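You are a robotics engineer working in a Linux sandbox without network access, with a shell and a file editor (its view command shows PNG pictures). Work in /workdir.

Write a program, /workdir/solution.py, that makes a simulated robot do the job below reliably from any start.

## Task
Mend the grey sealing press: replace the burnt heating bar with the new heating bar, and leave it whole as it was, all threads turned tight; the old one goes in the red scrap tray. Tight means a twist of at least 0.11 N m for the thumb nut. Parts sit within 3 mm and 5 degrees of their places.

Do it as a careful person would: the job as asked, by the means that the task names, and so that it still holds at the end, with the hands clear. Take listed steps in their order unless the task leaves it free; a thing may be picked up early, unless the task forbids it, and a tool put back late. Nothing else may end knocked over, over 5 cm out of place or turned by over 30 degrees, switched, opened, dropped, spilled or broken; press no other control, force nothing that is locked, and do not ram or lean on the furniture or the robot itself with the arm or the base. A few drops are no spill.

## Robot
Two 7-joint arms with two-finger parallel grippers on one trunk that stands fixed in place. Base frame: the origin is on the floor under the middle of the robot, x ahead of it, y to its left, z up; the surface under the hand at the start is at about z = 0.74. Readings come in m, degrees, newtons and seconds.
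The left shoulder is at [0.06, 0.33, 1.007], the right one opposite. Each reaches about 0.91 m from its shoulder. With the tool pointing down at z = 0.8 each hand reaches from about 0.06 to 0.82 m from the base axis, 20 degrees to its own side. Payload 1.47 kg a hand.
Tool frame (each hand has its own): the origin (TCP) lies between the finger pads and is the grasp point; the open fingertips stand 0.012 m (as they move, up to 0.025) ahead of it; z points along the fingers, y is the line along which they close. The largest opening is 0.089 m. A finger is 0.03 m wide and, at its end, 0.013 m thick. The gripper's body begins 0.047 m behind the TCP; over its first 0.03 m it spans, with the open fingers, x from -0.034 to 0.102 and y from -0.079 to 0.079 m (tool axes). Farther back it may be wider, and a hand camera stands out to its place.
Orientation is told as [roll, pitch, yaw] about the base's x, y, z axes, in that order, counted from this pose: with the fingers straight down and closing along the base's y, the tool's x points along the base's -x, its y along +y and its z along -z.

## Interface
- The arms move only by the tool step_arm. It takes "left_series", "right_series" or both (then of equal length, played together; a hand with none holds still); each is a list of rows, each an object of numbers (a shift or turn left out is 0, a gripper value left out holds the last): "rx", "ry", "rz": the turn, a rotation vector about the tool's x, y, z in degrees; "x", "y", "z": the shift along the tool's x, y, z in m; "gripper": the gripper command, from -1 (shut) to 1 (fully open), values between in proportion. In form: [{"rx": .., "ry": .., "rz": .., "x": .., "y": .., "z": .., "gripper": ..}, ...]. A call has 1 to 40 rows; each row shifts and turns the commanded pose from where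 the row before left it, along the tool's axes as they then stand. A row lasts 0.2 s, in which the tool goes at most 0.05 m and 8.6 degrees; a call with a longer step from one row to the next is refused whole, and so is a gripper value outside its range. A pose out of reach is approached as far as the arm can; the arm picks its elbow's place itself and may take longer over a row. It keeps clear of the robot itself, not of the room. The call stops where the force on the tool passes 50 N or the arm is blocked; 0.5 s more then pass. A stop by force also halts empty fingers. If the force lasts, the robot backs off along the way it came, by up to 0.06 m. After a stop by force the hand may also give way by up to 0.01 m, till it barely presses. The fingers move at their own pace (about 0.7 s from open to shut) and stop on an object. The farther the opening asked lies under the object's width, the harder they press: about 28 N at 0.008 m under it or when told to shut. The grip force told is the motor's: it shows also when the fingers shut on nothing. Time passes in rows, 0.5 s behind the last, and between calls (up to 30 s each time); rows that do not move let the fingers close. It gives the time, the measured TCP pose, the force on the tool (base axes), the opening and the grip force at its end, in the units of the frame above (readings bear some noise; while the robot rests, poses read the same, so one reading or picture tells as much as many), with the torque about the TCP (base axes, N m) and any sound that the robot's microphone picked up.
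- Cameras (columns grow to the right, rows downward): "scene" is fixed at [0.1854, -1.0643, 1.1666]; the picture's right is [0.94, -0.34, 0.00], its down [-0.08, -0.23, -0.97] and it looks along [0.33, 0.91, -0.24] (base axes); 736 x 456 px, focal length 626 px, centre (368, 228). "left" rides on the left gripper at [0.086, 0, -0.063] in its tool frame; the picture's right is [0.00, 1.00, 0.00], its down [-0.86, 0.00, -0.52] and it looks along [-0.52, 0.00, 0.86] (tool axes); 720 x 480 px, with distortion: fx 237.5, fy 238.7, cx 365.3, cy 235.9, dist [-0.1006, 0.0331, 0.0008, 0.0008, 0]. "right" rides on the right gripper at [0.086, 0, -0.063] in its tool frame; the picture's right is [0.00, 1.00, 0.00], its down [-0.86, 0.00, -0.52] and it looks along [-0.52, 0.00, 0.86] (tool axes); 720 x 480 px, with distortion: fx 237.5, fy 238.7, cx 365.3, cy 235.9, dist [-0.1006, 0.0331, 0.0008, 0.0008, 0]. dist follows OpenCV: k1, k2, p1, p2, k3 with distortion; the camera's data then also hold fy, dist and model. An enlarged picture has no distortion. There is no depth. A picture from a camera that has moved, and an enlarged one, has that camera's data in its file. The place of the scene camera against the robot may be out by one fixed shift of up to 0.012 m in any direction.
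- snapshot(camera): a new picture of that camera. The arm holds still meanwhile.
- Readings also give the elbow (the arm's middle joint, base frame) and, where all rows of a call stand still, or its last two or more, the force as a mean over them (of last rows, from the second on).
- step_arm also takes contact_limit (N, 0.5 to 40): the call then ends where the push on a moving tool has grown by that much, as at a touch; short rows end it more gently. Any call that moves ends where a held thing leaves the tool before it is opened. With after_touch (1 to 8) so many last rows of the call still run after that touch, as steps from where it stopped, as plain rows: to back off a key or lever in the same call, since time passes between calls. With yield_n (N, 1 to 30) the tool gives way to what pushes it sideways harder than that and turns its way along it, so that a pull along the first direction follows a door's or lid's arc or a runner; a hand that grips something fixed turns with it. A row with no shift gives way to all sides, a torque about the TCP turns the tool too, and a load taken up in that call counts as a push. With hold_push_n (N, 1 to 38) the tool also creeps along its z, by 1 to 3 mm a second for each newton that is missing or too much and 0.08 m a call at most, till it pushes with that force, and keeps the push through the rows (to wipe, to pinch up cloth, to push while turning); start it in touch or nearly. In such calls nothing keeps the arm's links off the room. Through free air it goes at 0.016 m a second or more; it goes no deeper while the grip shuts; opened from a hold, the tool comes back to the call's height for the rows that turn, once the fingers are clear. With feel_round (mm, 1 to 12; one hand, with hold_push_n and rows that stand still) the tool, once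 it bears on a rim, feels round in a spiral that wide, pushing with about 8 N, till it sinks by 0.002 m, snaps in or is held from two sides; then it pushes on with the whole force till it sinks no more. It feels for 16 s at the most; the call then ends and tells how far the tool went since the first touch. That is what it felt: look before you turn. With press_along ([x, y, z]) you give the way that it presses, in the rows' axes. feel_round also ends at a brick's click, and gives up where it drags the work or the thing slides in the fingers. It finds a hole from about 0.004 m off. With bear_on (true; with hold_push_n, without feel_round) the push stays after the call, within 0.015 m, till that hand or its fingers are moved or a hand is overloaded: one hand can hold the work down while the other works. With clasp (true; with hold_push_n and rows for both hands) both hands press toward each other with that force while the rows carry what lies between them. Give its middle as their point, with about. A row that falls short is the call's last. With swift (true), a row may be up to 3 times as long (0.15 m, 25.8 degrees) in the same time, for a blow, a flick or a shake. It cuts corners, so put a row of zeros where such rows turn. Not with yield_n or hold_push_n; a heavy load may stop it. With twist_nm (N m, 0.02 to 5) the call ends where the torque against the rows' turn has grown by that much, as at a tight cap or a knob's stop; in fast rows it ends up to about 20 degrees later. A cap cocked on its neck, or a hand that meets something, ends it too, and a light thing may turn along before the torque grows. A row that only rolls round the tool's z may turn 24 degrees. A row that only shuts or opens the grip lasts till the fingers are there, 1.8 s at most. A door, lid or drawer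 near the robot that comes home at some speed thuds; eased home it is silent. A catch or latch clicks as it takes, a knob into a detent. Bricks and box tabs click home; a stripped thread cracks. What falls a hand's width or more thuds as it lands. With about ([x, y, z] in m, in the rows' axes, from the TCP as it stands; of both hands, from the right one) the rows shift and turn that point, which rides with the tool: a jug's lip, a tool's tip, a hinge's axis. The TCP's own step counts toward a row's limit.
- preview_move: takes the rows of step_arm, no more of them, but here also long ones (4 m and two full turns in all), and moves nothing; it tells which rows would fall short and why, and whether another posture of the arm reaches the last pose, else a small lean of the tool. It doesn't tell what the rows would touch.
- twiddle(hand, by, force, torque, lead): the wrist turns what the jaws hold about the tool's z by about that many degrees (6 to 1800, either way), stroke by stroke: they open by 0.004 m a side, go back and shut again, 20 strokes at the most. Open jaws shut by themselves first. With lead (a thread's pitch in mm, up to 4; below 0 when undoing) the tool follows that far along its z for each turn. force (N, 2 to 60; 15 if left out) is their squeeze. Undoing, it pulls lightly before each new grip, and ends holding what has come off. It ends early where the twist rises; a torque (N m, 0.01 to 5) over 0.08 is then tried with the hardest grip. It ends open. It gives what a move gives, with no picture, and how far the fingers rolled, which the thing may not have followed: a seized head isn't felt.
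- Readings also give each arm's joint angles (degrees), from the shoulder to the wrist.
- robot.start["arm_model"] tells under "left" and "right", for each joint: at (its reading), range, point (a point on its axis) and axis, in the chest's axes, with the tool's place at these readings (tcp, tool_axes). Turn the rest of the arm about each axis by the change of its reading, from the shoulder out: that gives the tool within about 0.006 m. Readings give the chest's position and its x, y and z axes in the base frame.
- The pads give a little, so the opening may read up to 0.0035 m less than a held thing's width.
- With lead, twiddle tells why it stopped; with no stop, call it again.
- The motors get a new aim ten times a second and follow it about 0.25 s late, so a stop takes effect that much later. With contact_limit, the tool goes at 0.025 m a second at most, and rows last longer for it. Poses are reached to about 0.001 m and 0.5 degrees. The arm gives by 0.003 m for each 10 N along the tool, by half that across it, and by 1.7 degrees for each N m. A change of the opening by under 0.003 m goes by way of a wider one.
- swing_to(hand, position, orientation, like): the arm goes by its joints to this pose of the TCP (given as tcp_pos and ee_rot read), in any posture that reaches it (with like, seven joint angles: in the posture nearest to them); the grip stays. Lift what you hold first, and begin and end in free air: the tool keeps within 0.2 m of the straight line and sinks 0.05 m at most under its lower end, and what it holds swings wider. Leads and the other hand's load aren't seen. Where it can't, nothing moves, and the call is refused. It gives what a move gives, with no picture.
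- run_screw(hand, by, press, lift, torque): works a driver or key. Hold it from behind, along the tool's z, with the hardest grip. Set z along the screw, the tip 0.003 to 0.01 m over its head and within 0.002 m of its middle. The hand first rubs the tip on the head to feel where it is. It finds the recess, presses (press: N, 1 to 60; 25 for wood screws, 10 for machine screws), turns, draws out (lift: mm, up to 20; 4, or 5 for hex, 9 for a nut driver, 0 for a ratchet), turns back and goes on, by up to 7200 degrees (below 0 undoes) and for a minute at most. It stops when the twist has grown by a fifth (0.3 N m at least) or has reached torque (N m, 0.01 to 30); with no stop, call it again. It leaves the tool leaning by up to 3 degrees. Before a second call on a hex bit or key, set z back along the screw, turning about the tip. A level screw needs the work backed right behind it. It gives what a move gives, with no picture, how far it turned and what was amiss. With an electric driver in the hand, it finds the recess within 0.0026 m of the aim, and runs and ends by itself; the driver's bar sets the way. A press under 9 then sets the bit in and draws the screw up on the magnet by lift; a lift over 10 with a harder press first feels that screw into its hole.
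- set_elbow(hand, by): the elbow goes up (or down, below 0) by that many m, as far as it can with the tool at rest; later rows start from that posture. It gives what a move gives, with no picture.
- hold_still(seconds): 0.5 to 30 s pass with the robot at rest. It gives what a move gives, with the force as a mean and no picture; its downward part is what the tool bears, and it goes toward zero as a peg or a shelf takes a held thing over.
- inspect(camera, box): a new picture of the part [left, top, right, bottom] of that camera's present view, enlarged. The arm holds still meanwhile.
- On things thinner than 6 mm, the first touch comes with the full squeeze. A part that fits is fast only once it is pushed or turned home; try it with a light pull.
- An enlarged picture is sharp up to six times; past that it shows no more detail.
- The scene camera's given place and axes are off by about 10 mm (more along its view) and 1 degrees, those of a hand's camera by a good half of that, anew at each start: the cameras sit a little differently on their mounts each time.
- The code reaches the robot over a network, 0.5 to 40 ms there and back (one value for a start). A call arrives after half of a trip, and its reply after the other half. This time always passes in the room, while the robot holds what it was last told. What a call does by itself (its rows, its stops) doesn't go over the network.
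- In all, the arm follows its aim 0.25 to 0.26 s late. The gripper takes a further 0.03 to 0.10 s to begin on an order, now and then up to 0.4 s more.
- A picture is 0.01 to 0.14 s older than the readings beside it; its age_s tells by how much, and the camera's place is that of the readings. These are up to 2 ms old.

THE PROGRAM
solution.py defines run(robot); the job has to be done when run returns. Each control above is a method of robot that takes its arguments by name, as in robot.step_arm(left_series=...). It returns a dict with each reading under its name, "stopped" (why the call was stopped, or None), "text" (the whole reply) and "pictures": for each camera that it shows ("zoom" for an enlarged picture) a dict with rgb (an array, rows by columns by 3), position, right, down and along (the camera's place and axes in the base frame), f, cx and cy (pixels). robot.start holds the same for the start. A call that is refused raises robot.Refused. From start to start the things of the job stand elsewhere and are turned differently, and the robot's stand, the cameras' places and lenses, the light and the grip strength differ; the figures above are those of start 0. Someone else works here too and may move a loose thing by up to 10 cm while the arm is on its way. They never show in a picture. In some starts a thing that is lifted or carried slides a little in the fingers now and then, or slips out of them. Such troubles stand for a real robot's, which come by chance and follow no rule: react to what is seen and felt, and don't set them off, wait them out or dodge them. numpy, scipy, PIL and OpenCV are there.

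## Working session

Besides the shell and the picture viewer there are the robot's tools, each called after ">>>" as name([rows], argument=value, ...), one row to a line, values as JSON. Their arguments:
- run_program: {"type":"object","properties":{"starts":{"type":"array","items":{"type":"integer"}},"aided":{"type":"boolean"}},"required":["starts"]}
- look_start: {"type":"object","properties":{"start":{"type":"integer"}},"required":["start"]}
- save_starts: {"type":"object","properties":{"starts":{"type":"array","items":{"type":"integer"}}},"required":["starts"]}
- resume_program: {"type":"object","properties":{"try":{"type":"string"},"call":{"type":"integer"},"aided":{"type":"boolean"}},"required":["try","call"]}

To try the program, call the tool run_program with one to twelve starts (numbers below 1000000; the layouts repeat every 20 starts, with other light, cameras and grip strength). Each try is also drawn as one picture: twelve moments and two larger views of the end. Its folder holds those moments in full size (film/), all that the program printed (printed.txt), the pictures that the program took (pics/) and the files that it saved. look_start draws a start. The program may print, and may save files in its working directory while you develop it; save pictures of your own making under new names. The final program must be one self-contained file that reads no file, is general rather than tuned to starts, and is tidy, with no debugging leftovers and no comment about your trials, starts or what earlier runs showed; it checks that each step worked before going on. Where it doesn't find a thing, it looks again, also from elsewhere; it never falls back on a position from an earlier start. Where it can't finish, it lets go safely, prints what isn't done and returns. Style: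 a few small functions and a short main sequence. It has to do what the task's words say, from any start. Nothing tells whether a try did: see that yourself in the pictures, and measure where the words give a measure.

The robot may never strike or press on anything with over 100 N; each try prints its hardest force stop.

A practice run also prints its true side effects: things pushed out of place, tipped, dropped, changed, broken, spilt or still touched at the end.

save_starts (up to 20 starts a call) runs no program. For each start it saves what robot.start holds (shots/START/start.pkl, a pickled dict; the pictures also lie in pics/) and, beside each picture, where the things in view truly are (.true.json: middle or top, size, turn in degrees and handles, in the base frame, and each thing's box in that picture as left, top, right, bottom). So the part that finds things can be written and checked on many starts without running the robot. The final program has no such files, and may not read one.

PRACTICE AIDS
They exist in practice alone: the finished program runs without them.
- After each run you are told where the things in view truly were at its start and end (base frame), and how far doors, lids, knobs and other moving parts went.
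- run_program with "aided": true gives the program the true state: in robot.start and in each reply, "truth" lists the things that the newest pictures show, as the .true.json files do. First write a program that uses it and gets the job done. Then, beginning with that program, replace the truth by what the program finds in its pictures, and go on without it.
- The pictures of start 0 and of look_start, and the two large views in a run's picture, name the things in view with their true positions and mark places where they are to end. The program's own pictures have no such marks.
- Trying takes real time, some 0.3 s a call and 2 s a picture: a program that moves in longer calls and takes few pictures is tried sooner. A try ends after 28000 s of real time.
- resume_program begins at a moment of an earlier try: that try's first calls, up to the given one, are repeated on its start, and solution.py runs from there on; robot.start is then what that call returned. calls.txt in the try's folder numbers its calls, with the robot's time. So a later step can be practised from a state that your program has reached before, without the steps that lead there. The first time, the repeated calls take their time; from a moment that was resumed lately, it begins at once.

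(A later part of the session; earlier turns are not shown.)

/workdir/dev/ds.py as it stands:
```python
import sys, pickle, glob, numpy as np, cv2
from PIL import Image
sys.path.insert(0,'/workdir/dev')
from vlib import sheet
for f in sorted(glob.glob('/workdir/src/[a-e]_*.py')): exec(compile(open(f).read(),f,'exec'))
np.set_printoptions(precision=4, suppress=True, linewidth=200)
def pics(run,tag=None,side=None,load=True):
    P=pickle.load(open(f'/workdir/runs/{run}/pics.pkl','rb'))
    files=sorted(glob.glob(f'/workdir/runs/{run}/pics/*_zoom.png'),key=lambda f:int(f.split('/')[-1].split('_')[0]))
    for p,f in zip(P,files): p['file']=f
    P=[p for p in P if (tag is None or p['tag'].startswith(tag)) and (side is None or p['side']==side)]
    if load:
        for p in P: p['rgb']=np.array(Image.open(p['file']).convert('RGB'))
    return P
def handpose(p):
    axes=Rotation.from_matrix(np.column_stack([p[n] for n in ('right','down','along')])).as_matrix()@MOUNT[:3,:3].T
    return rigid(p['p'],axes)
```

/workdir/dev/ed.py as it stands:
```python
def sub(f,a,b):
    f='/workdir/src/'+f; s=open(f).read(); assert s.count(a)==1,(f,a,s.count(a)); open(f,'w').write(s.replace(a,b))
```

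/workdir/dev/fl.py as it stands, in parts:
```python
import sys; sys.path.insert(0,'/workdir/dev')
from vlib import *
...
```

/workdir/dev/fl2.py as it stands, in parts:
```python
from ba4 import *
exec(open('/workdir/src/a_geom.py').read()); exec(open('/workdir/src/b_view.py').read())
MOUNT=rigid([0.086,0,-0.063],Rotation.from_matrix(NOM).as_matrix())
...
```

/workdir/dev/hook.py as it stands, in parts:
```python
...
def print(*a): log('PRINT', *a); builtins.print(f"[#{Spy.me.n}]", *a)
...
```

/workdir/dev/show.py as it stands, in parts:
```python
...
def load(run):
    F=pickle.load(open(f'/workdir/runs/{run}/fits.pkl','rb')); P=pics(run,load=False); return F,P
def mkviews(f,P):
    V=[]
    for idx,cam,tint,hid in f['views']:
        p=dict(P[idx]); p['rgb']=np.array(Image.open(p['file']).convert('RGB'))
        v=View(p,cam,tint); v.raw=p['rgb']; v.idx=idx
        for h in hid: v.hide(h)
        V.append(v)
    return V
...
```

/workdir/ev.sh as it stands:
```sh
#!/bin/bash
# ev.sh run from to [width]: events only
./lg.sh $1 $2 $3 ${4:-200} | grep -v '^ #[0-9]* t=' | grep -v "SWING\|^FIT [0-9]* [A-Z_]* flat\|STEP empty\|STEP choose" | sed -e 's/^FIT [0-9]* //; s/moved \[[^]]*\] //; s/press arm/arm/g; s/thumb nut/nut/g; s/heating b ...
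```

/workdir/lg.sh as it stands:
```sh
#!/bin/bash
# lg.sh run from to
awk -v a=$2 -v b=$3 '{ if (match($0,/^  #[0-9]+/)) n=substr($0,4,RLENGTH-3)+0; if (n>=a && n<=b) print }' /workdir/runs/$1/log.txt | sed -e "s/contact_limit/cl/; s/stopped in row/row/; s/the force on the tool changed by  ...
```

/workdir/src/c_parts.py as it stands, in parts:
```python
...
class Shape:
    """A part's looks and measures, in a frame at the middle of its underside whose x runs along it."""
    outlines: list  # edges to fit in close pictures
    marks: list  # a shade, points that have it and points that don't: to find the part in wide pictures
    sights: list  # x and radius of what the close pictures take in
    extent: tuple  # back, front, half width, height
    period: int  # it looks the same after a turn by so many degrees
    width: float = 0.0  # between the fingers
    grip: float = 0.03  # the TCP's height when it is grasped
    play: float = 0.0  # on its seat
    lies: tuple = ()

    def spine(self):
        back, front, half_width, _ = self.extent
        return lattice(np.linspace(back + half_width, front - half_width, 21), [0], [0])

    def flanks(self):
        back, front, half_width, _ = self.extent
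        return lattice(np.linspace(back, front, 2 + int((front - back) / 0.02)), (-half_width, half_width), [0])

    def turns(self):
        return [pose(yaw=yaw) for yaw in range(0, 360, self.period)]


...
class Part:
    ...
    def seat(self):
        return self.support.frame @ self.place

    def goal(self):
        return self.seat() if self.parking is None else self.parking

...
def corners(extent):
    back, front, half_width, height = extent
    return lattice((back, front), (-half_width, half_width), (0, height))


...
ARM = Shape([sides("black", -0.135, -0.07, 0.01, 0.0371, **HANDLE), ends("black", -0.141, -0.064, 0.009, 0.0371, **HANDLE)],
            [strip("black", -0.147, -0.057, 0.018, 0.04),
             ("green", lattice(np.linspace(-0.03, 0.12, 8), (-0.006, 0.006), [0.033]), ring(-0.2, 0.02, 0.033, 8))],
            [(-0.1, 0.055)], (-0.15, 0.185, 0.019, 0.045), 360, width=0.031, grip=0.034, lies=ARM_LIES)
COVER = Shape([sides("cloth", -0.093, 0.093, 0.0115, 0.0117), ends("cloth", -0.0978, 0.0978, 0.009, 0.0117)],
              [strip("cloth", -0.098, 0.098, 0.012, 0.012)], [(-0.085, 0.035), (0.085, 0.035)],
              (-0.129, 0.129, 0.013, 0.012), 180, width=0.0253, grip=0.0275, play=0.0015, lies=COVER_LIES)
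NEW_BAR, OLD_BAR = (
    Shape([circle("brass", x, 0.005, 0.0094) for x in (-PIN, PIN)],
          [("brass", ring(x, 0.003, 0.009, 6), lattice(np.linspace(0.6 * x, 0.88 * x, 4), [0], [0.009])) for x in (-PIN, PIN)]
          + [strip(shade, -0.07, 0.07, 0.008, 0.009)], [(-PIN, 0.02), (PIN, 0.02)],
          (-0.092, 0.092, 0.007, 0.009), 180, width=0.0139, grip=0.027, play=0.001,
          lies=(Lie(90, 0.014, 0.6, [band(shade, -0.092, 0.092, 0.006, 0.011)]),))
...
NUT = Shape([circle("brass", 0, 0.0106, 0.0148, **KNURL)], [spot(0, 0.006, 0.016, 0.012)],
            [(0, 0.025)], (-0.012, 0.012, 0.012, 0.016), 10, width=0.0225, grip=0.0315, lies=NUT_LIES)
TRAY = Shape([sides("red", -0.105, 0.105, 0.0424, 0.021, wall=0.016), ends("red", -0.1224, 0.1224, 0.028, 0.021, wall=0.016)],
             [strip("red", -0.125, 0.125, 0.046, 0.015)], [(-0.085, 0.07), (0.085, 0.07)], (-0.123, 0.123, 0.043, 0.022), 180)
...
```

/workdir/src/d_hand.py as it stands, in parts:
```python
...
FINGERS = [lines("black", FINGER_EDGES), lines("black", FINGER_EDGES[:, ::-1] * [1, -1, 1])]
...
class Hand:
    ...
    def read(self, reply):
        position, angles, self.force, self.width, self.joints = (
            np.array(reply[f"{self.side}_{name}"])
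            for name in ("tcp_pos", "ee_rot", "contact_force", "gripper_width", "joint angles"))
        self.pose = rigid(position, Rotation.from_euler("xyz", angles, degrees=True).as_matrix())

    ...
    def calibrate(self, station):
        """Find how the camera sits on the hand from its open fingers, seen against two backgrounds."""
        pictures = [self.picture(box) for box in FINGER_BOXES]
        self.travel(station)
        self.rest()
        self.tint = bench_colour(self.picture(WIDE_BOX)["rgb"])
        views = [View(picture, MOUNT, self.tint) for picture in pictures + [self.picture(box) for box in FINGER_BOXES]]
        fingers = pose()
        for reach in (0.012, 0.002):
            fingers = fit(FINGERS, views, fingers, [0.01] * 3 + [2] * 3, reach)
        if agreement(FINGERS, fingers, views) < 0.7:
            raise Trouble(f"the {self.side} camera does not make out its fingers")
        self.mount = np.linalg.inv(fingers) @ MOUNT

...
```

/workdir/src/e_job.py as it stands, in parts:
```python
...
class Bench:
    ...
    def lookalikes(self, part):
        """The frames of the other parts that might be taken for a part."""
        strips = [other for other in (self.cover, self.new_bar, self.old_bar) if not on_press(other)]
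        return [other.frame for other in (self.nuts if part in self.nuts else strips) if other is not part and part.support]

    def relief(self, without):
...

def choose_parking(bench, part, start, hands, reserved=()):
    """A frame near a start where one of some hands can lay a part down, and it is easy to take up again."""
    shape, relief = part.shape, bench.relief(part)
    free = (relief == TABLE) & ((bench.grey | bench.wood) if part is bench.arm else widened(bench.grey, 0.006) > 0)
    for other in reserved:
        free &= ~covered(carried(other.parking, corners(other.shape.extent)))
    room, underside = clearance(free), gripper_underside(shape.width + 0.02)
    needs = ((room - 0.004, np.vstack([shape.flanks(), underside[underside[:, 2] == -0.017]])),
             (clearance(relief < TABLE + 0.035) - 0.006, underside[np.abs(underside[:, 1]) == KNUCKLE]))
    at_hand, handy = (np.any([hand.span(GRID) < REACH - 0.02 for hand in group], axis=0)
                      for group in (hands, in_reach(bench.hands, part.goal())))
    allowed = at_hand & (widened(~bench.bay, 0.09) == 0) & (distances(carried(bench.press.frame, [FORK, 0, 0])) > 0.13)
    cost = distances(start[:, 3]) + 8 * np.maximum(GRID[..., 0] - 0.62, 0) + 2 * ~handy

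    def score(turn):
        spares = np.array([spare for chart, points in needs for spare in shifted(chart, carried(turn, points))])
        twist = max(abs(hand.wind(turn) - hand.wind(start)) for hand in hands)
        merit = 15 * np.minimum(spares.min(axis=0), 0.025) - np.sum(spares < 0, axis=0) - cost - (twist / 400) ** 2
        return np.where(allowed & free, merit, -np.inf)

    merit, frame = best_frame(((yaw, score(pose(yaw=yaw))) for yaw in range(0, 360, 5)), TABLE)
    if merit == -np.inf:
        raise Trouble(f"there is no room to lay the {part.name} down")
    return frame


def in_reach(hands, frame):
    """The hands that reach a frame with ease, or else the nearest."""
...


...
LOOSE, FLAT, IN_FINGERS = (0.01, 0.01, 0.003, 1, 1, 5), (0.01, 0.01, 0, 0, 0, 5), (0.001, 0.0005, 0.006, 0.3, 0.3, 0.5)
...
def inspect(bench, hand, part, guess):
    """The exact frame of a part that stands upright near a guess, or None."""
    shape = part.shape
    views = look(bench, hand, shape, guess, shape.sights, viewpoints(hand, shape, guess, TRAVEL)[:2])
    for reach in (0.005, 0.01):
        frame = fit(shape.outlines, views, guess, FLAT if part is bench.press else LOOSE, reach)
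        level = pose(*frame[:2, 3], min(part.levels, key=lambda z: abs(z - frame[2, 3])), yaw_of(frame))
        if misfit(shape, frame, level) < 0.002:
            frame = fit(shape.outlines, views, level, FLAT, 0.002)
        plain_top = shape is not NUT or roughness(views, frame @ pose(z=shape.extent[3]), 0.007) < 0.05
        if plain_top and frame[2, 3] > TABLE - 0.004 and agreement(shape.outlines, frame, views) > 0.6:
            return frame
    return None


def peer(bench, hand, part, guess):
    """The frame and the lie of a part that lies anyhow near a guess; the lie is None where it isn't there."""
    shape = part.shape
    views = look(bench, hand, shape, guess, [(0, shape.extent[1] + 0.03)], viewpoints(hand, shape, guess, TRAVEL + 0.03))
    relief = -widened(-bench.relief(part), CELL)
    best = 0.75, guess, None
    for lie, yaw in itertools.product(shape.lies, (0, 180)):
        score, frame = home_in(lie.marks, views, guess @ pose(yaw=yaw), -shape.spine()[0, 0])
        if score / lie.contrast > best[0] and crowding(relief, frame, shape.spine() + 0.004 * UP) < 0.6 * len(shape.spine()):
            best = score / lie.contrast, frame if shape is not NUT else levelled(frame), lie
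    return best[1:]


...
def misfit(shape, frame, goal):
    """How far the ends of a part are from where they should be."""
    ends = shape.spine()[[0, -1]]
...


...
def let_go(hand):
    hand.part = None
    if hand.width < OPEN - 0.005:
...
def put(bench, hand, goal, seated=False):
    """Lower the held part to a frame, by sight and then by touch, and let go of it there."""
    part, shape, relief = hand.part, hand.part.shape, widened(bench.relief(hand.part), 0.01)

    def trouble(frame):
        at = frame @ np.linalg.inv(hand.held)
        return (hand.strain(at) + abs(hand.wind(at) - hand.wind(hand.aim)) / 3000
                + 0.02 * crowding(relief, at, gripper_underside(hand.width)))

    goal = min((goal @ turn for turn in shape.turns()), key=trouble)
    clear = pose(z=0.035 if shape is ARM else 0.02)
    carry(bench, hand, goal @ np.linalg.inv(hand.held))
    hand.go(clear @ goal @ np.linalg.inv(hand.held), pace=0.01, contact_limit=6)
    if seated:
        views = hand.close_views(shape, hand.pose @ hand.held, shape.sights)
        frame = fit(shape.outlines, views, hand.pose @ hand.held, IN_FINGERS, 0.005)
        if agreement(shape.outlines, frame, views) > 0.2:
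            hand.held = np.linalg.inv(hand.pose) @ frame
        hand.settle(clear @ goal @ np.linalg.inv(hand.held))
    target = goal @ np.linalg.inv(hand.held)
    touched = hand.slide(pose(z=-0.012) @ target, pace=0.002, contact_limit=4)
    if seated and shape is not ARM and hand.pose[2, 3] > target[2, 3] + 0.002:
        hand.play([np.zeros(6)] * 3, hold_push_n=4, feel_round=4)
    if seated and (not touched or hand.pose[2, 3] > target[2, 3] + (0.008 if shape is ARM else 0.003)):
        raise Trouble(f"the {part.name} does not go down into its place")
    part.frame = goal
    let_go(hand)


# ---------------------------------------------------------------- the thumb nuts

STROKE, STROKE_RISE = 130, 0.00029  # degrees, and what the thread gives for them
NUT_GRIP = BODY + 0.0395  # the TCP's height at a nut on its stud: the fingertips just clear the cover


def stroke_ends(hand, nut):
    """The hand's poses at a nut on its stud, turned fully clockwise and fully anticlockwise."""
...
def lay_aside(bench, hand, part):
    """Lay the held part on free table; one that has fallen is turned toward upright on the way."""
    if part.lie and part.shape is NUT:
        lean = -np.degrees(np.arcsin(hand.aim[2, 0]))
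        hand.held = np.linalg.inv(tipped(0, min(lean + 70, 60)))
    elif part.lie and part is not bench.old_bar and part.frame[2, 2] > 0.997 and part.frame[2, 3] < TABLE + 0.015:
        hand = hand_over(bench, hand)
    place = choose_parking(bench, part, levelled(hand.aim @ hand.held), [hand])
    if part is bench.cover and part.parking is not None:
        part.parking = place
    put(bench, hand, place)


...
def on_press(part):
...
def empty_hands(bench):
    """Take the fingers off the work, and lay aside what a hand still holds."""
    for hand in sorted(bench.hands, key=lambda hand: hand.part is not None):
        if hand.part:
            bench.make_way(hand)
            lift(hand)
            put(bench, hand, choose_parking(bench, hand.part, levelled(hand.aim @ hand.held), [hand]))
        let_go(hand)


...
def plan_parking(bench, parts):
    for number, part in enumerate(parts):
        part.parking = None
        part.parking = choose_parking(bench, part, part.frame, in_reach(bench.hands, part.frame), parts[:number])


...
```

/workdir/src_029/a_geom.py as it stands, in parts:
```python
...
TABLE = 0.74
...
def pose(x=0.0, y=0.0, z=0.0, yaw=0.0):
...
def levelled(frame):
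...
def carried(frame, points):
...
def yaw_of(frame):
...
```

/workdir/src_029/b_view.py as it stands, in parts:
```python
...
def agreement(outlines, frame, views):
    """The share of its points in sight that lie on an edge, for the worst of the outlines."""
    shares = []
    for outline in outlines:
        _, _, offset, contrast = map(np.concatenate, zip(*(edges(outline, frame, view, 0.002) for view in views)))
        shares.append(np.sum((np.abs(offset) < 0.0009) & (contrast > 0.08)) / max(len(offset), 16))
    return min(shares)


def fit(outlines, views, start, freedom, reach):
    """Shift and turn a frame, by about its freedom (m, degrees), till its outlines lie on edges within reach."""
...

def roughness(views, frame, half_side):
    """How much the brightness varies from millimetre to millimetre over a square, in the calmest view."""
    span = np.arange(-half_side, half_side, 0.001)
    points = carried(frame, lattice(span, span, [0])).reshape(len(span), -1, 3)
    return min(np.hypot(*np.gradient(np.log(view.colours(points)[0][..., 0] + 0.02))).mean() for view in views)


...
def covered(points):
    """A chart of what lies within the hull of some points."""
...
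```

```bash
cd /workdir/dev; cat > /tmp/p3.py <<'EOF'
import sys; sys.path.insert(0,'/workdir/dev')
from ed import sub
sub('b_view.py', '"""The share of its points in sight that lie on an edge, for the worst of the outlines."""', '"""The share of its points in sight that lie on an edge, as the mean of the outlines."""')
sub('b_view.py', "    return min(shares)", "    return np.mean(shares)")
sub('b_view.py', '''def roughness(''', '''def best_fit(outlines, views, start, freedom):
    """Of the fits to nearer and to farther edges, the one that agrees best."""
    frames = [fit(outlines, views, start, freedom, reach) for reach in (0.002, 0.005, 0.01)]
    return max(frames, key=lambda frame: agreement(outlines, frame, views))


def roughness(''')
sub('d_hand.py', "if agreement(FINGERS, fingers, views) < 0.7:", "if agreement(FINGERS, fingers, views) < 0.75:")
sub('c_parts.py', "    width: float = 0.0  # between the fingers\n", "    trust: float = 0.8  # the agreement of its outlines that shows it to be there, upright\n    width: float = 0.0  # between the fingers\n")
sub('c_parts.py', "360, width=0.031", "360, trust=0.72, width=0.031")
sub('c_parts.py', "180, width=0.0253", "180, trust=0.88, width=0.0253")
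sub('c_parts.py', "10, width=0.0225", "10, trust=0.65, width=0.0225")
s=open('/workdir/src/e_job.py').read()
a=s.index('    for reach in (0.005, 0.01):'); b=s.index('def peer(')
s=s[:a]+'''    frame = best_fit(shape.outlines, views, guess, FLAT if part is bench.press else LOOSE)
    level = pose(*frame[:2, 3], min(part.levels, key=lambda z: abs(z - frame[2, 3])), yaw_of(frame))
    if misfit(shape, frame, level) < 0.002:
        frame = fit(shape.outlines, views, level, FLAT, 0.002)
    if shape is NUT and roughness(views, frame @ pose(z=shape.extent[3]), 0.007) > 0.05:  # only its top is plain
        return None
    return frame if frame[2, 3] > TABLE - 0.004 and agreement(shape.outlines, frame, views) > shape.trust else None


'''+s[b:]
open('/workdir/src/e_job.py','w').write(s)
sub('e_job.py', '''        frame = fit(shape.outlines, views, hand.pose @ hand.held, IN_FINGERS, 0.005)
        if agreement(shape.outlines, frame, views) > 0.2:''', '''        frame = best_fit(shape.outlines, views, hand.pose @ hand.held, IN_FINGERS)
        if agreement(shape.outlines, frame, views) > 0.6:''')
sub('e_job.py', "def choose_parking(bench, part, start, hands, reserved=()):", "def choose_parking(bench, part, start, hands):")
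sub('e_job.py', '''    for other in reserved:
        free &= ~covered(carried(other.parking, corners(other.shape.extent)))
''', '''    for other in bench.parts:
        if other is not part and other.parking is not None:
            free &= ~covered(carried(other.parking, corners(other.shape.extent)))
''')
sub('e_job.py', "in_reach(bench.hands, part.goal())))", "in_reach(bench.hands, part.seat())))")
sub('e_job.py', '''    for number, part in enumerate(parts):
        part.parking = None
        part.parking = choose_parking(bench, part, part.frame, in_reach(bench.hands, part.frame), parts[:number])
''', '''    for part in parts:
        part.parking = choose_parking(bench, part, part.frame, in_reach(bench.hands, part.frame))
''')
sub('e_job.py', '''    place = choose_parking(bench, part, levelled(hand.aim @ hand.held), [hand])
    if part is bench.cover and part.parking is not None:
        part.parking = place
    put(bench, hand, place)
''', '''    lay_down(bench, hand)
''')
sub('e_job.py', '''            put(bench, hand, choose_parking(bench, hand.part, levelled(hand.aim @ hand.held), [hand]))
''', '''            lay_down(bench, hand)
''')
sub('e_job.py', '''    part.frame = goal
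    let_go(hand)
''', '''    part.frame = goal
    let_go(hand)


def lay_down(bench, hand):
    """Lay the held part on free table nearby; a part that is only to wait may wait there."""
    place = choose_parking(bench, hand.part, levelled(hand.aim @ hand.held), [hand])
    if hand.part.parking is not None:
        hand.part.parking = place
    put(bench, hand, place)
''')
EOF
python /tmp/p3.py; cd ..; ./mk.sh
cd dev; cat > t11.py <<'EOF'
# re-fit all saved fits with best_fit; compare with the earlier verdicts and truth
from show import *
from lv import fmt
import multiprocessing as mp
H=dict(ARM=0.023,COVER=0.006,NEW_BAR=0.0045,OLD_BAR=0.0045,NUT=0.008,TRAY=0.011)
N=dict(ARM='press arm',COVER='cloth cover',NEW_BAR='new heating bar',OLD_BAR='burnt heating bar',NUT='thumb nut',TRAY='red scrap tray')
def one(run):
    F,P=load(run); out=[]; last=None
    for i,f in enumerate(F):
        if f['name'] not in H or tuple(f['freedom'])==FLAT: continue
        key=[v[0] for v in f['views']]
        if key==last: continue
        last=key; V=mkviews(f,P); sh=globals()[f['name']]
        fr=best_fit(sh.outlines,V,f['start'],f['freedom']); ag=agreement(sh.outlines,fr,V)
        tr=[t for t in f['truth'] if t['name']==N[f['name']] and 'centre' in t]
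        if not tr: continue
        c=carried(fr,[0.0145*(sh is ARM),0,H[f['name']]]); t=min(tr,key=lambda t:np.linalg.norm(c-t['centre'])); e=(c-t['centre'])*1000
        hand=tuple(f['freedom'])==IN_FINGERS
        ok=ag>(0.6 if hand else sh.trust) and fr[2,3]>TABLE-0.004 and not (sh is NUT and not hand and roughness(V,fr@pose(z=0.016),0.007)>0.05)
        good=np.linalg.norm(e)<(4 if sh is ARM else 2.5) and t['tilt']<20
        near=np.linalg.norm(carried(f['start'],[0.0145*(sh is ARM),0,H[f['name']]])-t['centre'])<0.012 and t['tilt']<20
        if ok!=good or (near and not ok): out.append(f"{run} {i} {f['name']} {'hand' if hand else ''} ok={ok} agree {ag:.2f} err {e.round(1)} tilt {t['tilt']}")
    return out
if __name__=='__main__':
    runs=sorted(r.split('/')[-1] for a in sys.argv[1:] for r in glob.glob(f'/workdir/runs/{a}*'))
    with mp.Pool(4) as p:
        for o in p.map(one,runs): print(*o,sep='\n') if o else None
EOF
nproc; time OMP_NUM_THREADS=1 python t11.py 029 030
```

```text
1405 solution.py
2
029_start223 87 COVER  ok=False agree 0.83 err [-1.4 -0.4  0.1] tilt 17
029_start224 120 ARM  ok=True agree 0.95 err [  2.8   2.8 -13.9] tilt 13
029_start224 123 ARM  ok=True agree 0.99 err [  2.1   2.1 -10.1] tilt 13
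029_start224 124 ARM hand ok=True agree 0.96 err [-0.3  0.5 -8.9] tilt 5
029_start229 22 ARM  ok=True agree 0.85 err [-4.9 -1.9 -1.4] tilt 33
029_start229 25 ARM  ok=True agree 0.85 err [-5.1 -1.9 -2.4] tilt 33
029_start229 27 ARM  ok=True agree 0.85 err [-5.  -1.8 -1.9] tilt 33
029_start229 29 ARM  ok=True agree 0.85 err [-5.1 -1.8 -2.1] tilt 34
029_start229 31 ARM  ok=True agree 0.85 err [-4.8 -1.9 -2.1] tilt 34
029_start232 66 NEW_BAR hand ok=False agree 0.50 err [ 0.3  0.2 -0.6] tilt 0
030_start221 190 NEW_BAR  ok=False agree 0.56 err [-3.3 -1.3  0.5] tilt 0
030_start223 107 ARM  ok=True agree 0.76 err [-7.7 -3.5 -0.3] tilt 52
030_start223 110 ARM  ok=True agree 0.74 err [-9.5 -5.3  3.2] tilt 52
030_start227 113 COVER hand ok=True agree 0.81 err [-0.  -6.5 -8.2] tilt 178
030_start228 41 ARM  ok=True agree 0.74 err [ 4.2 -0.2  2.4] tilt 29
real	2m13.660s
user	3m56.626s
sys	0m14.067s
```

```bash
cd /workdir/dev; python show.py 030_start221:190; cd ..; grep -n "^FIT 190 " runs/030_start221/log.txt | cut -c1-60; ./ev.sh 030_start221 35 1000 170 | grep "STEP\|PRINT" | grep -v "STEP move\|STEP put" | head -60
```

```text
818:FIT 190 NEW_BAR loose [485.7 -38.3 740. ] [ 0.   0.2 99.
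PRINT the arm slipped out of the right hand; trying again
STEP peer #63 t=83.1 ['right', 'arm [498.3 64.4 875.7] [-0.2 0. 106.1]', '[516. 42. 792.] [-78.]']
STEP peer #72 t=106.6 ['left', 'arm [498.3 64.4 875.7] [-0.2 0. 106.1]', '[422. 26. 804.] [93.]']
STEP peer #91 t=146.2 ['left', 'arm [498.3 64.4 875.7] [-0.2 0. 106.1]', '[478. 36. 740.] [60.]']
STEP peer #108 t=174.0 ['left', 'arm [498.3 64.4 875.7] [-0.2 0. 106.1]', '[490. 8. 740.] [48.]']
STEP peer #141 t=253.7 ['left', 'arm [498.3 64.4 875.7] [-0.2 0. 106.1]', '[448. 114. 804.] [93.]']
STEP peer #158 t=298.4 ['left', 'arm [498.3 64.4 875.7] [-0.2 0. 106.1]', '[444. 42. 752.] [96.]']
STEP peer #175 t=338.7 ['left', 'arm [498.3 64.4 875.7] [-0.2 0. 106.1]', '[434. 38. 740.] [93.]']
STEP peer #193 t=369.4 ['left', 'arm [498.3 64.4 875.7] [-0.2 0. 106.1]', '[468. 6. 804.] [90.]']
STEP peer #231 t=431.0 ['left', 'arm [498.3 64.4 875.7] [-0.2 0. 106.1]', '[408. 146. 740.] [90.]']
STEP peer #242 t=463.6 ['left', 'arm [498.3 64.4 875.7] [-0.2 0. 106.1]', '[408. 140. 770.] [90.]']
STEP peer #253 t=488.4 ['left', 'arm [498.3 64.4 875.7] [-0.2 0. 106.1]', '[582. 16. 804.] [141.]']
STEP peer #263 t=504.7 ['left', 'arm [498.3 64.4 875.7] [-0.2 0. 106.1]', '[478. 26. 740.] [57.]']
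STEP peer #294 t=569.8 ['left', 'arm [498.3 64.4 875.7] [-0.2 0. 106.1]', '[430. 32. 792.] [93.]']
STEP peer #311 t=609.2 ['left', 'arm [498.3 64.4 875.7] [-0.2 0. 106.1]', '[422. 26. 770.] [96.]']
STEP pick #329 t=645.4 ['left', 'arm lie 180 [412.4 50.4 742.] [0. -0.9 94.7]', '[412.5 49.7 788.] [0. -0.9 94.7]']
STEP lay_aside #339 t=664.0 ['left', 'arm lie 180 [412.4 50.4 742.] [0. -0.9 94.7]']
STEP hand_over #339 t=664.0 ['left']
STEP pick #364 t=720.9 ['right', 'arm [523.2 -367.1 740.] [179.7]', '[523.2 -367.1 774.] [179.7]']
STEP pick #407 t=778.5 ['right', 'nut [572. -30.4 795.] [103.]', '[572. -30.4 826.5] [-77.]']
STEP pick #511 t=934.2 ['left', 'nut [519.7 195.8 795.] [103.]', '[519.7 195.8 826.5] [103.]']
STEP pick #620 t=1095.5 ['left', 'cover [544.4 83.2 792.] [103.4]', '[544.4 83.2 819.5] [103.4]']
STEP pick #669 t=1150.6 ['right', 'burnt bar [544.6 82.8 792.] [103.2]', '[544.6 82.8 819.] [-76.8]']
STEP pick #734 t=1232.8 ['left', 'new bar [369.3 75. 752.] [100.5]', '[369.3 75. 779.] [100.5]']
PRINT INJECTED DROP after row 9
PRINT the new bar slipped out of the left hand; trying again
STEP rake #787 t=1285.7 ['new bar [494.8 78.8 741.5] [0.7 -0.5 101.9]']
STEP rake #837 t=1357.6 ['new bar [493.7 50.9 740.] [100.8]']
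STEP rake #887 t=1429.8 ['new bar [510. -2.9 740.] [100.3]']
STEP rake #938 t=1504.1 ['new bar [489.4 -37.7 740.] [102.5]']
STEP pick #989 t=1577.6 ['left', 'new bar [511.1 -58.9 740.] [104.5]', '[521.1 -97.6 767.] [104.5]']
```

View /workdir/m.png

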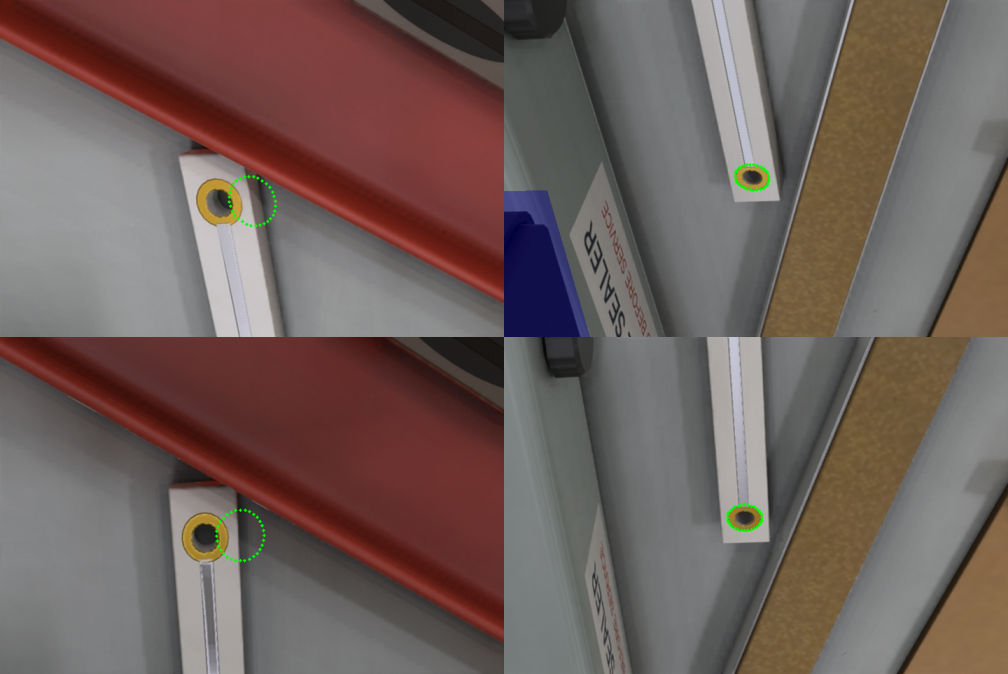

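```bash
cd /workdir; ./ev.sh 030_start221 35 330 190 | grep "SEARCH\|HOME ARM/180\|PEER" | sed 's/(\[0.54[^)]*), //' | head -70; cd dev; cat sp.py; python sp.py 2 1 030_start221:16,17
```

```text
SEARCH arm [16, 17] 0.37 None [478 36 740] 59 | 0.35 None [506 70 804] -78
SEARCH arm [16, 17] 0.37 None [490 8 740] 48 | 0.35 None [506 70 804] -78
SEARCH arm [16, 17] 0.39 -90 [516 42 792] -78 | 0.38 180 [422 26 804] 92 | 0.37 90 [532 28 792] -81
HOME ARM/180 0.32 [419.2 -29.1 756.7] [-0. -6.9 -88.6] [22, 23, 24]
HOME ARM/180 0.27 [560.8 -100.1 774.4] [0. -12.6 99.8] [22, 23, 24]
PEER [516. 42. 792.] [-78.] None [([0.411, 0.075, 0.764], -85.0, 180)]
SEARCH arm [16, 17] 0.38 180 [422 26 804] 92 | 0.37 90 [532 28 792] -81 | 0.36 90 [518 106 804] -90
HOME ARM/180 0.73 [411.2 72.2 746.8] [0. -3. 94.3] [25, 26, 27]
HOME ARM/180 0.30 [408. 75.1 779.7] [0. 17.6 -83.2] [25, 26, 27]
PEER [411.2 72.2 746.8] [0. -3. 94.3] 180 [([0.411, 0.075, 0.764], -85.0, 180)]
SEARCH arm [16, 17] 0.37 None [478 36 740] 59 | 0.35 None [506 70 804] -78
HOME ARM/180 0.73 [411.9 72.2 748.1] [0. -2.9 94.1] [30, 31, 32]
HOME ARM/180 0.12 [431.3 48.7 760.5] [0. 3.3 -105.7] [30, 31, 32]
PEER [411.9 72.2 748.1] [0. -2.9 94.1] 180 [([0.411, 0.075, 0.764], -85.0, 180)]
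SEARCH arm [16, 17] 0.37 None [490 8 740] 48 | 0.35 None [506 70 804] -78
HOME ARM/180 0.07 [466.4 41.5 774.2] [0. -13.8 70.3] [35, 36, 37]
HOME ARM/180 0.15 [448.9 52.5 767.9] [0. 10.3 -119.2] [35, 36, 37]
PEER [490. 8. 740.] [48.] None [([0.411, 0.075, 0.764], -85.0, 180)]
SEARCH arm [38, 39] 0.53 None [434 38 740] 92 | 0.46 None [468 6 804] 89
SEARCH arm [38, 39] 0.46 None [468 6 804] 89 | 0.41 None [388 170 740] 12
SEARCH arm [38, 39] 0.62 180 [448 114 804] 92 | 0.60 -90 [444 42 752] 96 | 0.59 -90 [438 40 740] 96
HOME ARM/180 0.77 [412.6 67.2 746.4] [-0. -0.4 95.6] [44, 45, 46]
HOME ARM/180 0.28 [406.3 127.1 769.8] [0. 12.8 -83.3] [44, 45, 46]
PEER [412.6 67.2 746.4] [-0. -0.4 95.6] 180 [([0.411, 0.075, 0.764], -85.0, 180)]
SEARCH arm [38, 39] 0.60 -90 [444 42 752] 96 | 0.59 180 [452 28 804] 92 | 0.59 -90 [438 40 740] 96
HOME ARM/180 0.75 [412.9 70.4 747.4] [0. -1.4 95.3] [49, 50, 51]
HOME ARM/180 0.26 [409.4 107.5 774.8] [0. 15.3 -84.5] [49, 50, 51]
PEER [412.9 70.4 747.4] [0. -1.4 95.3] 180 [([0.411, 0.075, 0.764], -85.0, 180)]
SEARCH arm [38, 39] 0.53 None [434 38 740] 92 | 0.46 None [468 6 804] 89
HOME ARM/180 0.71 [412.6 70.1 746.9] [0. -1. 95.6] [54, 55, 56]
HOME ARM/180 0.25 [406.6 109.5 774.5] [0. 15.1 -83.3] [54, 55, 56]
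PEER [412.6 70.1 746.9] [0. -1. 95.6] 180 [([0.411, 0.075, 0.764], -85.0, 180)]
SEARCH arm [38, 39] 0.46 None [468 6 804] 89 | 0.41 None [388 170 740] 12
HOME ARM/180 0.72 [412.7 69.9 747.2] [0. -1.3 95.2] [59, 60, 61]
HOME ARM/180 0.27 [406.3 69.3 784.] [-0. 18.8 -79.7] [59, 60, 61]
PEER [412.7 69.9 747.2] [0. -1.3 95.2] 180 [([0.411, 0.075, 0.764], -85.0, 180)]
SEARCH arm [64, 65] 0.39 None [582 16 804] 141 | 0.39 None [478 26 740] 57
SEARCH arm [64, 65] 0.39 None [478 26 740] 57 | 0.38 None [572 -28 804] 159
SEARCH arm [64, 65] 0.41 180 [408 146 740] 89 | 0.37 180 [408 140 770] 89 | 0.37 180 [408 144 752] 89
HOME ARM/180 0.33 [408.5 141.5 745.3] [0. 2.3 89.6] [70, 71, 72]
HOME ARM/180 0.29 [399. 172.4 752.4] [0. 5.4 -80.8] [70, 71, 72]
PEER [408. 146. 740.] [90.] None [([0.411, 0.075, 0.764], -85.0, 180)]
SEARCH arm [64, 65] 0.37 180 [408 140 770] 89 | 0.37 -90 [496 50 804] -90 | 0.36 -90 [500 64 792] 96
HOME ARM/180 0.47 [412.3 68.9 744.1] [-0. 1.5 95.6] [73, 74, 75]
HOME ARM/180 0.27 [398.7 172.2 760.6] [0. 9. -81.3] [73, 74, 75]
PEER [408. 140. 770.] [90.] None [([0.411, 0.075, 0.764], -85.0, 180)]
SEARCH arm [64, 65] 0.39 None [582 16 804] 141 | 0.39 None [478 26 740] 57
HOME ARM/180 0.18 [614.3 10.3 835.1] [0. -16.5 146.7] [76, 77, 78]
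HOME ARM/180 0.42 [487.2 -7.9 799.4] [0. -24.8 -60.3] [76, 77, 78]
PEER [582. 16. 804.] [141.] None [([0.411, 0.075, 0.764], -85.0, 180)]
SEARCH arm [64, 65] 0.39 None [478 26 740] 57 | 0.38 None [572 -28 804] 159
HOME ARM/180 0.07 [459.8 39.6 792.7] [0. -21.1 72.9] [79, 80, 81]
HOME ARM/180 0.17 [448.2 61.5 767.4] [0. 11.4 -117.] [79, 80, 81]
PEER [478. 26. 740.] [57.] None [([0.411, 0.075, 0.764], -85.0, 180)]
SEARCH arm [82, 83] 0.52 None [428 4 740] 89 | 0.36 None [502 -40 804] 51
SEARCH arm [82, 83] 0.52 None [428 24 740] 89 | 0.36 None [502 -40 804] 51
SEARCH arm [82, 83] 0.77 180 [430 32 792] 92 | 0.71 180 [422 26 770] 96 | 0.66 -90 [440 42 752] 92
HOME ARM/180 0.73 [411.8 72.2 746.2] [0. -2.7 94.5] [88, 89, 90]
HOME ARM/180 0.27 [420.4 72. 789.] [0. 21.9 -89.7] [88, 89, 90]
PEER [411.8 72.2 746.2] [0. -2.7 94.5] 180 [([0.411, 0.075, 0.764], -85.0, 180)]
SEARCH arm [82, 83] 0.71 180 [422 26 770] 96 | 0.66 -90 [440 42 752] 92 | 0.62 90 [424 16 770] 92
HOME ARM/180 0.69 [412.4 50.4 742.] [0. -0.9 94.7] [93, 94, 95]
HOME ARM/180 0.24 [433.7 3.5 789.1] [0. -21.7 -67.9] [93, 94, 95]
PEER [412.4 50.4 742.] [0. -0.9 94.7] 180 [([0.411, 0.075, 0.764], -85.0, 180)]
# sp.py cols scale run:idx,idx ...   -> m.png
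from ds import *
ims=[]
for a in sys.argv[3:]:
    run,ids=a.split(':'); P=pics(run,load=False)
    for i in ids.split(','): ims.append(np.array(Image.open(P[int(i)]['file']).convert('RGB')))
sheet(ims,int(sys.argv[1]),float(sys.argv[2]))
```

View /workdir/m.png

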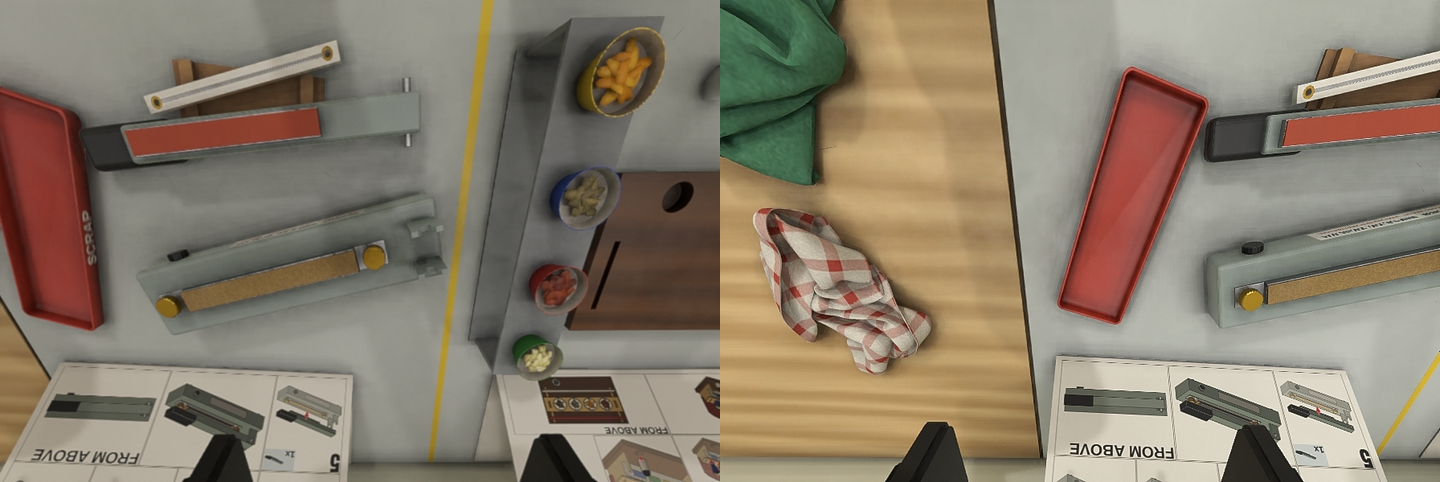

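```bash
cd /workdir; cat > dev/flip.py <<'EOF'
import pickle,glob,sys
for r in sorted(x for a in sys.argv[1:] for x in glob.glob(f'/workdir/runs/{a}*')):
    try: P=pickle.load(open(r+'/pics.pkl','rb'))
    except Exception as e: print(r,e); continue
    first={};last={}
    for p in P:
        for t in p['truth'] or []:
            if 'yaw' in t and 'centre' in t: first.setdefault(t['name'],t['yaw']); last[t['name']]=t['yaw']
    d=lambda a,b:round((a-b+180)%360-180)
    pr=last.get('grey press body')
    print(r.split('/')[-1],'bar start',d(first['new heating bar'],pr),'bar end',d(last['new heating bar'],pr),'cover end',d(last['cloth cover'],pr), 'slips',open(r+'/printed.txt').read().count('slipped'))
EOF
python dev/flip.py 027 028; python - <<'EOF'
import json,glob
f=sorted(glob.glob('/workdir/shots/0/**/*.true.json',recursive=True))
for t in json.load(open(f[0])) if isinstance(json.load(open(f[0])),list) else json.load(open(f[0])).get('things',[]):
    if any(k in t['name'] for k in ('bar','cover','arm','nut')): print(t)
EOF
```

```text
027_start12 bar start 15 bar end 15 cover end 0 slips 0
027_start13 bar start -28 bar end -28 cover end 0 slips 0
027_start14 bar start -29 bar end -29 cover end 0 slips 0
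027_start15 bar start 18 bar end 18 cover end 0 slips 0
027_start16 bar start -28 bar end -28 cover end 0 slips 0
027_start17 bar start 3 bar end 3 cover end 0 slips 0
027_start18 bar start 42 bar end 42 cover end 0 slips 0
027_start19 bar start 12 bar end 12 cover end 0 slips 0
028_start202 bar start -7 bar end 0 cover end 0 slips 0
028_start205 bar start -36 bar end 0 cover end 0 slips 0
028_start206 bar start 3 bar end 3 cover end 69 slips 1
028_start209 bar start -7 bar end 0 cover end 0 slips 1
028_start210 bar start -15 bar end 0 cover end 0 slips 0
028_start211 bar start 5 bar end 0 cover end 0 slips 0
028_start213 bar start -28 bar end 0 cover end 0 slips 0
028_start215 bar start 18 bar end 0 cover end 0 slips 0
028_start216 bar start -28 bar end 1 cover end 1 slips 1
028_start217 bar start 3 bar end 0 cover end 0 slips 0
028_start218 bar start 42 bar end 0 cover end 0 slips 1
028_start219 bar start 11 bar end 0 cover end 0 slips 0
{'name': 'new heating bar', 'centre': [0.484, 0.02, 0.756], 'size': [0.184, 0.014, 0.009], 'yaw': -79.0, 'tilt': 0, 'foot_top_z': [0.752, 0.761], 'box': [155, 171, 265, 206]}
{'name': 'cloth cover', 'centre': [0.626, 0.049, 0.798], 'size': [0.258, 0.025, 0.012], 'yaw': -82.0, 'tilt': 0, 'foot_top_z': [0.792, 0.804], 'box': [170, 262, 314, 286]}
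{'name': 'press arm', 'centre': [0.624, 0.064, 0.827], 'size': [0.33, 0.052, 0.045], 'yaw': -82.0, 'tilt': 0, 'foot_top_z': [0.804, 0.849], 'box': [137, 264, 344, 318]}
{'name': 'thumb nut', 'centre': [0.609, 0.164, 0.803], 'size': [0.023, 0.023, 0.016], 'yaw': -82.0, 'tilt': 0, 'foot_top_z': [0.795, 0.811], 'box': [296, 267, 311, 274]}
{'name': 'thumb nut', 'centre': [0.643, -0.066, 0.803], 'size': [0.023, 0.023, 0.016], 'yaw': -82.0, 'tilt': 0, 'foot_top_z': [0.795, 0.811], 'box': [168, 280, 185, 289]}
```

```bash
cd /workdir/dev; python - <<'EOF'
from ed import sub
sub('e_job.py', '''        strips = [other for other in (self.cover, self.new_bar, self.old_bar) if not on_press(other)]
        return [other.frame for other in (self.nuts if part in self.nuts else strips) if other is not part and part.support]
''', '''        strips = (self.cover, self.new_bar, self.old_bar)
        if part in strips:
            return [other.frame for other in strips if other is not part and not on_press(other)]
        return [other.frame for other in self.nuts if other is not part and part in self.nuts]
''')
EOF
cd ..; awk 'length>120 {print FILENAME":"FNR": "$0}' src/*.py
```

```text
src/b_view.py:174: GRID = np.stack(np.meshgrid(np.arange(0.24, 0.78, CELL), np.arange(-0.56, 0.44, CELL), [0.0], indexing="ij"), -1)[:, :, 0]
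src/b_view.py:192:     return cv2.fillConvexPoly(np.zeros(GRID.shape[:2], np.uint8), cv2.convexHull(cells_of(points)[:, ::-1].copy()), 1) > 0
src/b_view.py:223:         return np.min([sum(shifted(chart, carried(turn, on))) / len(on) - sum(shifted(chart, carried(turn, off))) / len(off)
src/b_view.py:226:     return best_frame(((yaw, score(pose(yaw=yaw)) / contrast + bias) for yaw in range(0, period, 3 if period > 90 else period)), z)
src/c_parts.py:62:         return sum(np.linalg.norm(at[:3, 3] - old[:3, 3]) < 0.005 and abs(at[:3, 0] @ old[:3, 0]) > 0.9 for old in self.tried)
src/c_parts.py:76:     beside = lattice(xs, (-y - 0.008, y + 0.008), [z]), lattice((back - 0.008, front + 0.008), np.linspace(-y, y, 5), [z])
src/c_parts.py:97: ARM_LIES = (Lie(180, 0.036, 0.7, [band("black", -0.148, -0.11, 0.018, 0.015), band("red", -0.095, 0.095, 0.0095, 0.042)]),
src/c_parts.py:107:                                         lattice([0], (-0.015, 0.015), [0.011]), lattice([0.0105], (-0.011, 0.011), [0.011])]))]))
src/c_parts.py:109: ARM = Shape([sides("black", -0.135, -0.07, 0.01, 0.0371, **HANDLE), ends("black", -0.141, -0.064, 0.009, 0.0371, **HANDLE)],
src/c_parts.py:118:           [("brass", ring(x, 0.003, 0.009, 6), lattice(np.linspace(0.6 * x, 0.88 * x, 4), [0], [0.009])) for x in (-PIN, PIN)]
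src/c_parts.py:125: TRAY = Shape([sides("red", -0.105, 0.105, 0.0424, 0.021, wall=0.016), ends("red", -0.1224, 0.1224, 0.028, 0.021, wall=0.016)],
src/c_parts.py:126:              [strip("red", -0.125, 0.125, 0.046, 0.015)], [(-0.085, 0.07), (0.085, 0.07)], (-0.123, 0.123, 0.043, 0.022), 180)
src/c_parts.py:132: PRESS_BLOCKS = ((-0.148, 0.187, 0.041, 0), (-0.135, -0.095, 0.049, -0.015), (0.157, 0.187, 0.028, 0.047),  # body, knob, forks
src/d_hand.py:16: MOUNT = rigid([-0.086, 0, 0.063], Rotation.from_matrix([[0, 0.8559, 0.5172], [1, 0, 0], [0, 0.5172, -0.8559]]).as_matrix())
src/d_hand.py:26:     """Points on the fingertips, the fingers' links, the gripper's body, its camera and the wrist, in the hand's frame."""
src/d_hand.py:30:                       lattice((-0.007, 0.007), (0.07, 0.088), [0.044]), lattice((-0.025, 0.025), (0.01, 0.03, 0.05), [0.047]),
src/d_hand.py:31:                       lattice((-0.108, -0.09, -0.07, 0.057), [0.015], [0.066]), lattice(4 * along, (0.02, 0.06), (0.14, 0.2))])
src/d_hand.py:120:         return np.linalg.norm(points[..., :2] - self.shoulder, axis=-1) + np.maximum(-self.sign * points[..., 1] - 0.18, 0)
src/d_hand.py:139:         turn_from, turn_to = (np.array([min(end[0, 3], 0.5), *end[1:3, 3], self.wind(end)]) for end in (self.aim, target))
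src/e_job.py:6: STATIONS = ((0.52, 0.2, 1.08, 0), (0.62, 0.17, 1.08, -90), (0.47, 0.12, 1.02, 0), (0.58, 0.26, 1.04, 0))  # of the left hand
src/e_job.py:17:         self.nuts = [Part("thumb nut", NUT, (TABLE, BODY + NUT_LOOSE, BODY + NUT_TIGHT), self.press, pose(x, 0, NUT_LOOSE))
src/e_job.py:21:         self.old_bar = Part("burnt heating bar", OLD_BAR, (TABLE + TRAY_FLOOR[3], TABLE, BODY), self.tray, pose(z=TRAY_FLOOR[3]))
src/e_job.py:53:         self.grey |= self.bay & (GRID[..., 1] > right) & (GRID[..., 0] > front + 0.015) & (GRID[..., 0] < self.press.frame[0, 3])
src/e_job.py:211:     views = look(bench, hand, shape, guess, [(0, shape.extent[1] + 0.03)], viewpoints(hand, shape, guess, TRAVEL + 0.03))
src/e_job.py:216:         if score / lie.contrast > best[0] and crowding(relief, frame, shape.spine() + 0.004 * UP) < 0.6 * len(shape.spine()):
src/e_job.py:248:     return min(np.linalg.norm(carried(frame @ turn, ends) - carried(goal, ends), axis=1).max() for turn in shape.turns())
src/e_job.py:279:     if part.shape is NUT and not part.lie and any(apart(part.frame, bench.press.frame @ pose(x)) < 0.005 for x in (-STUD, STUD)):
src/e_job.py:397:         tight = hand.slide(start @ pose(yaw=-60), roll=2, twist_nm=0.19) and abs(np.degrees(between(start, hand.pose)[5])) < 20
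src/e_job.py:420:                 for along in (0, -0.02, 0.02, -0.04, 0.04) for rise in ((0, 0.006, 0.012) if part.shape is ARM else (0,))
src/e_job.py:434:         ways += [(cramped + 100 * (hand.reach(at) > REACH + 0.03), drawback + hand.strain(at), hand, at) for hand in hands]
src/e_job.py:439:     """Where the shut fingertips may start, and the shift they make, to push the arm from an end or draw others by the top."""
src/e_job.py:444:     return [(pose(z=TIP + height - 0.005), pose(*pull)) for length in (0.015, 0.03, 0.05, 0.08, 0.12) for pull in ring(0, length, 0, 16)]
src/e_job.py:460:             plans += [(trouble + blocked + 10 * max(hand.strain(touches[0]), hand.strain(touches[-1])), hand, touches[0], touches[-1])
src/e_job.py:553:     if direct and (on_press(part) or not cramped) and max(hand.reach(part.frame), hand.reach(part.goal())) < REACH + 0.03:
src/e_job.py:632:     for part, landmarks in zip((bench.new_bar, bench.cover, *bench.nuts, bench.arm), (PINS, NEW_BAR, COVER, COVER, NUTS)):
```

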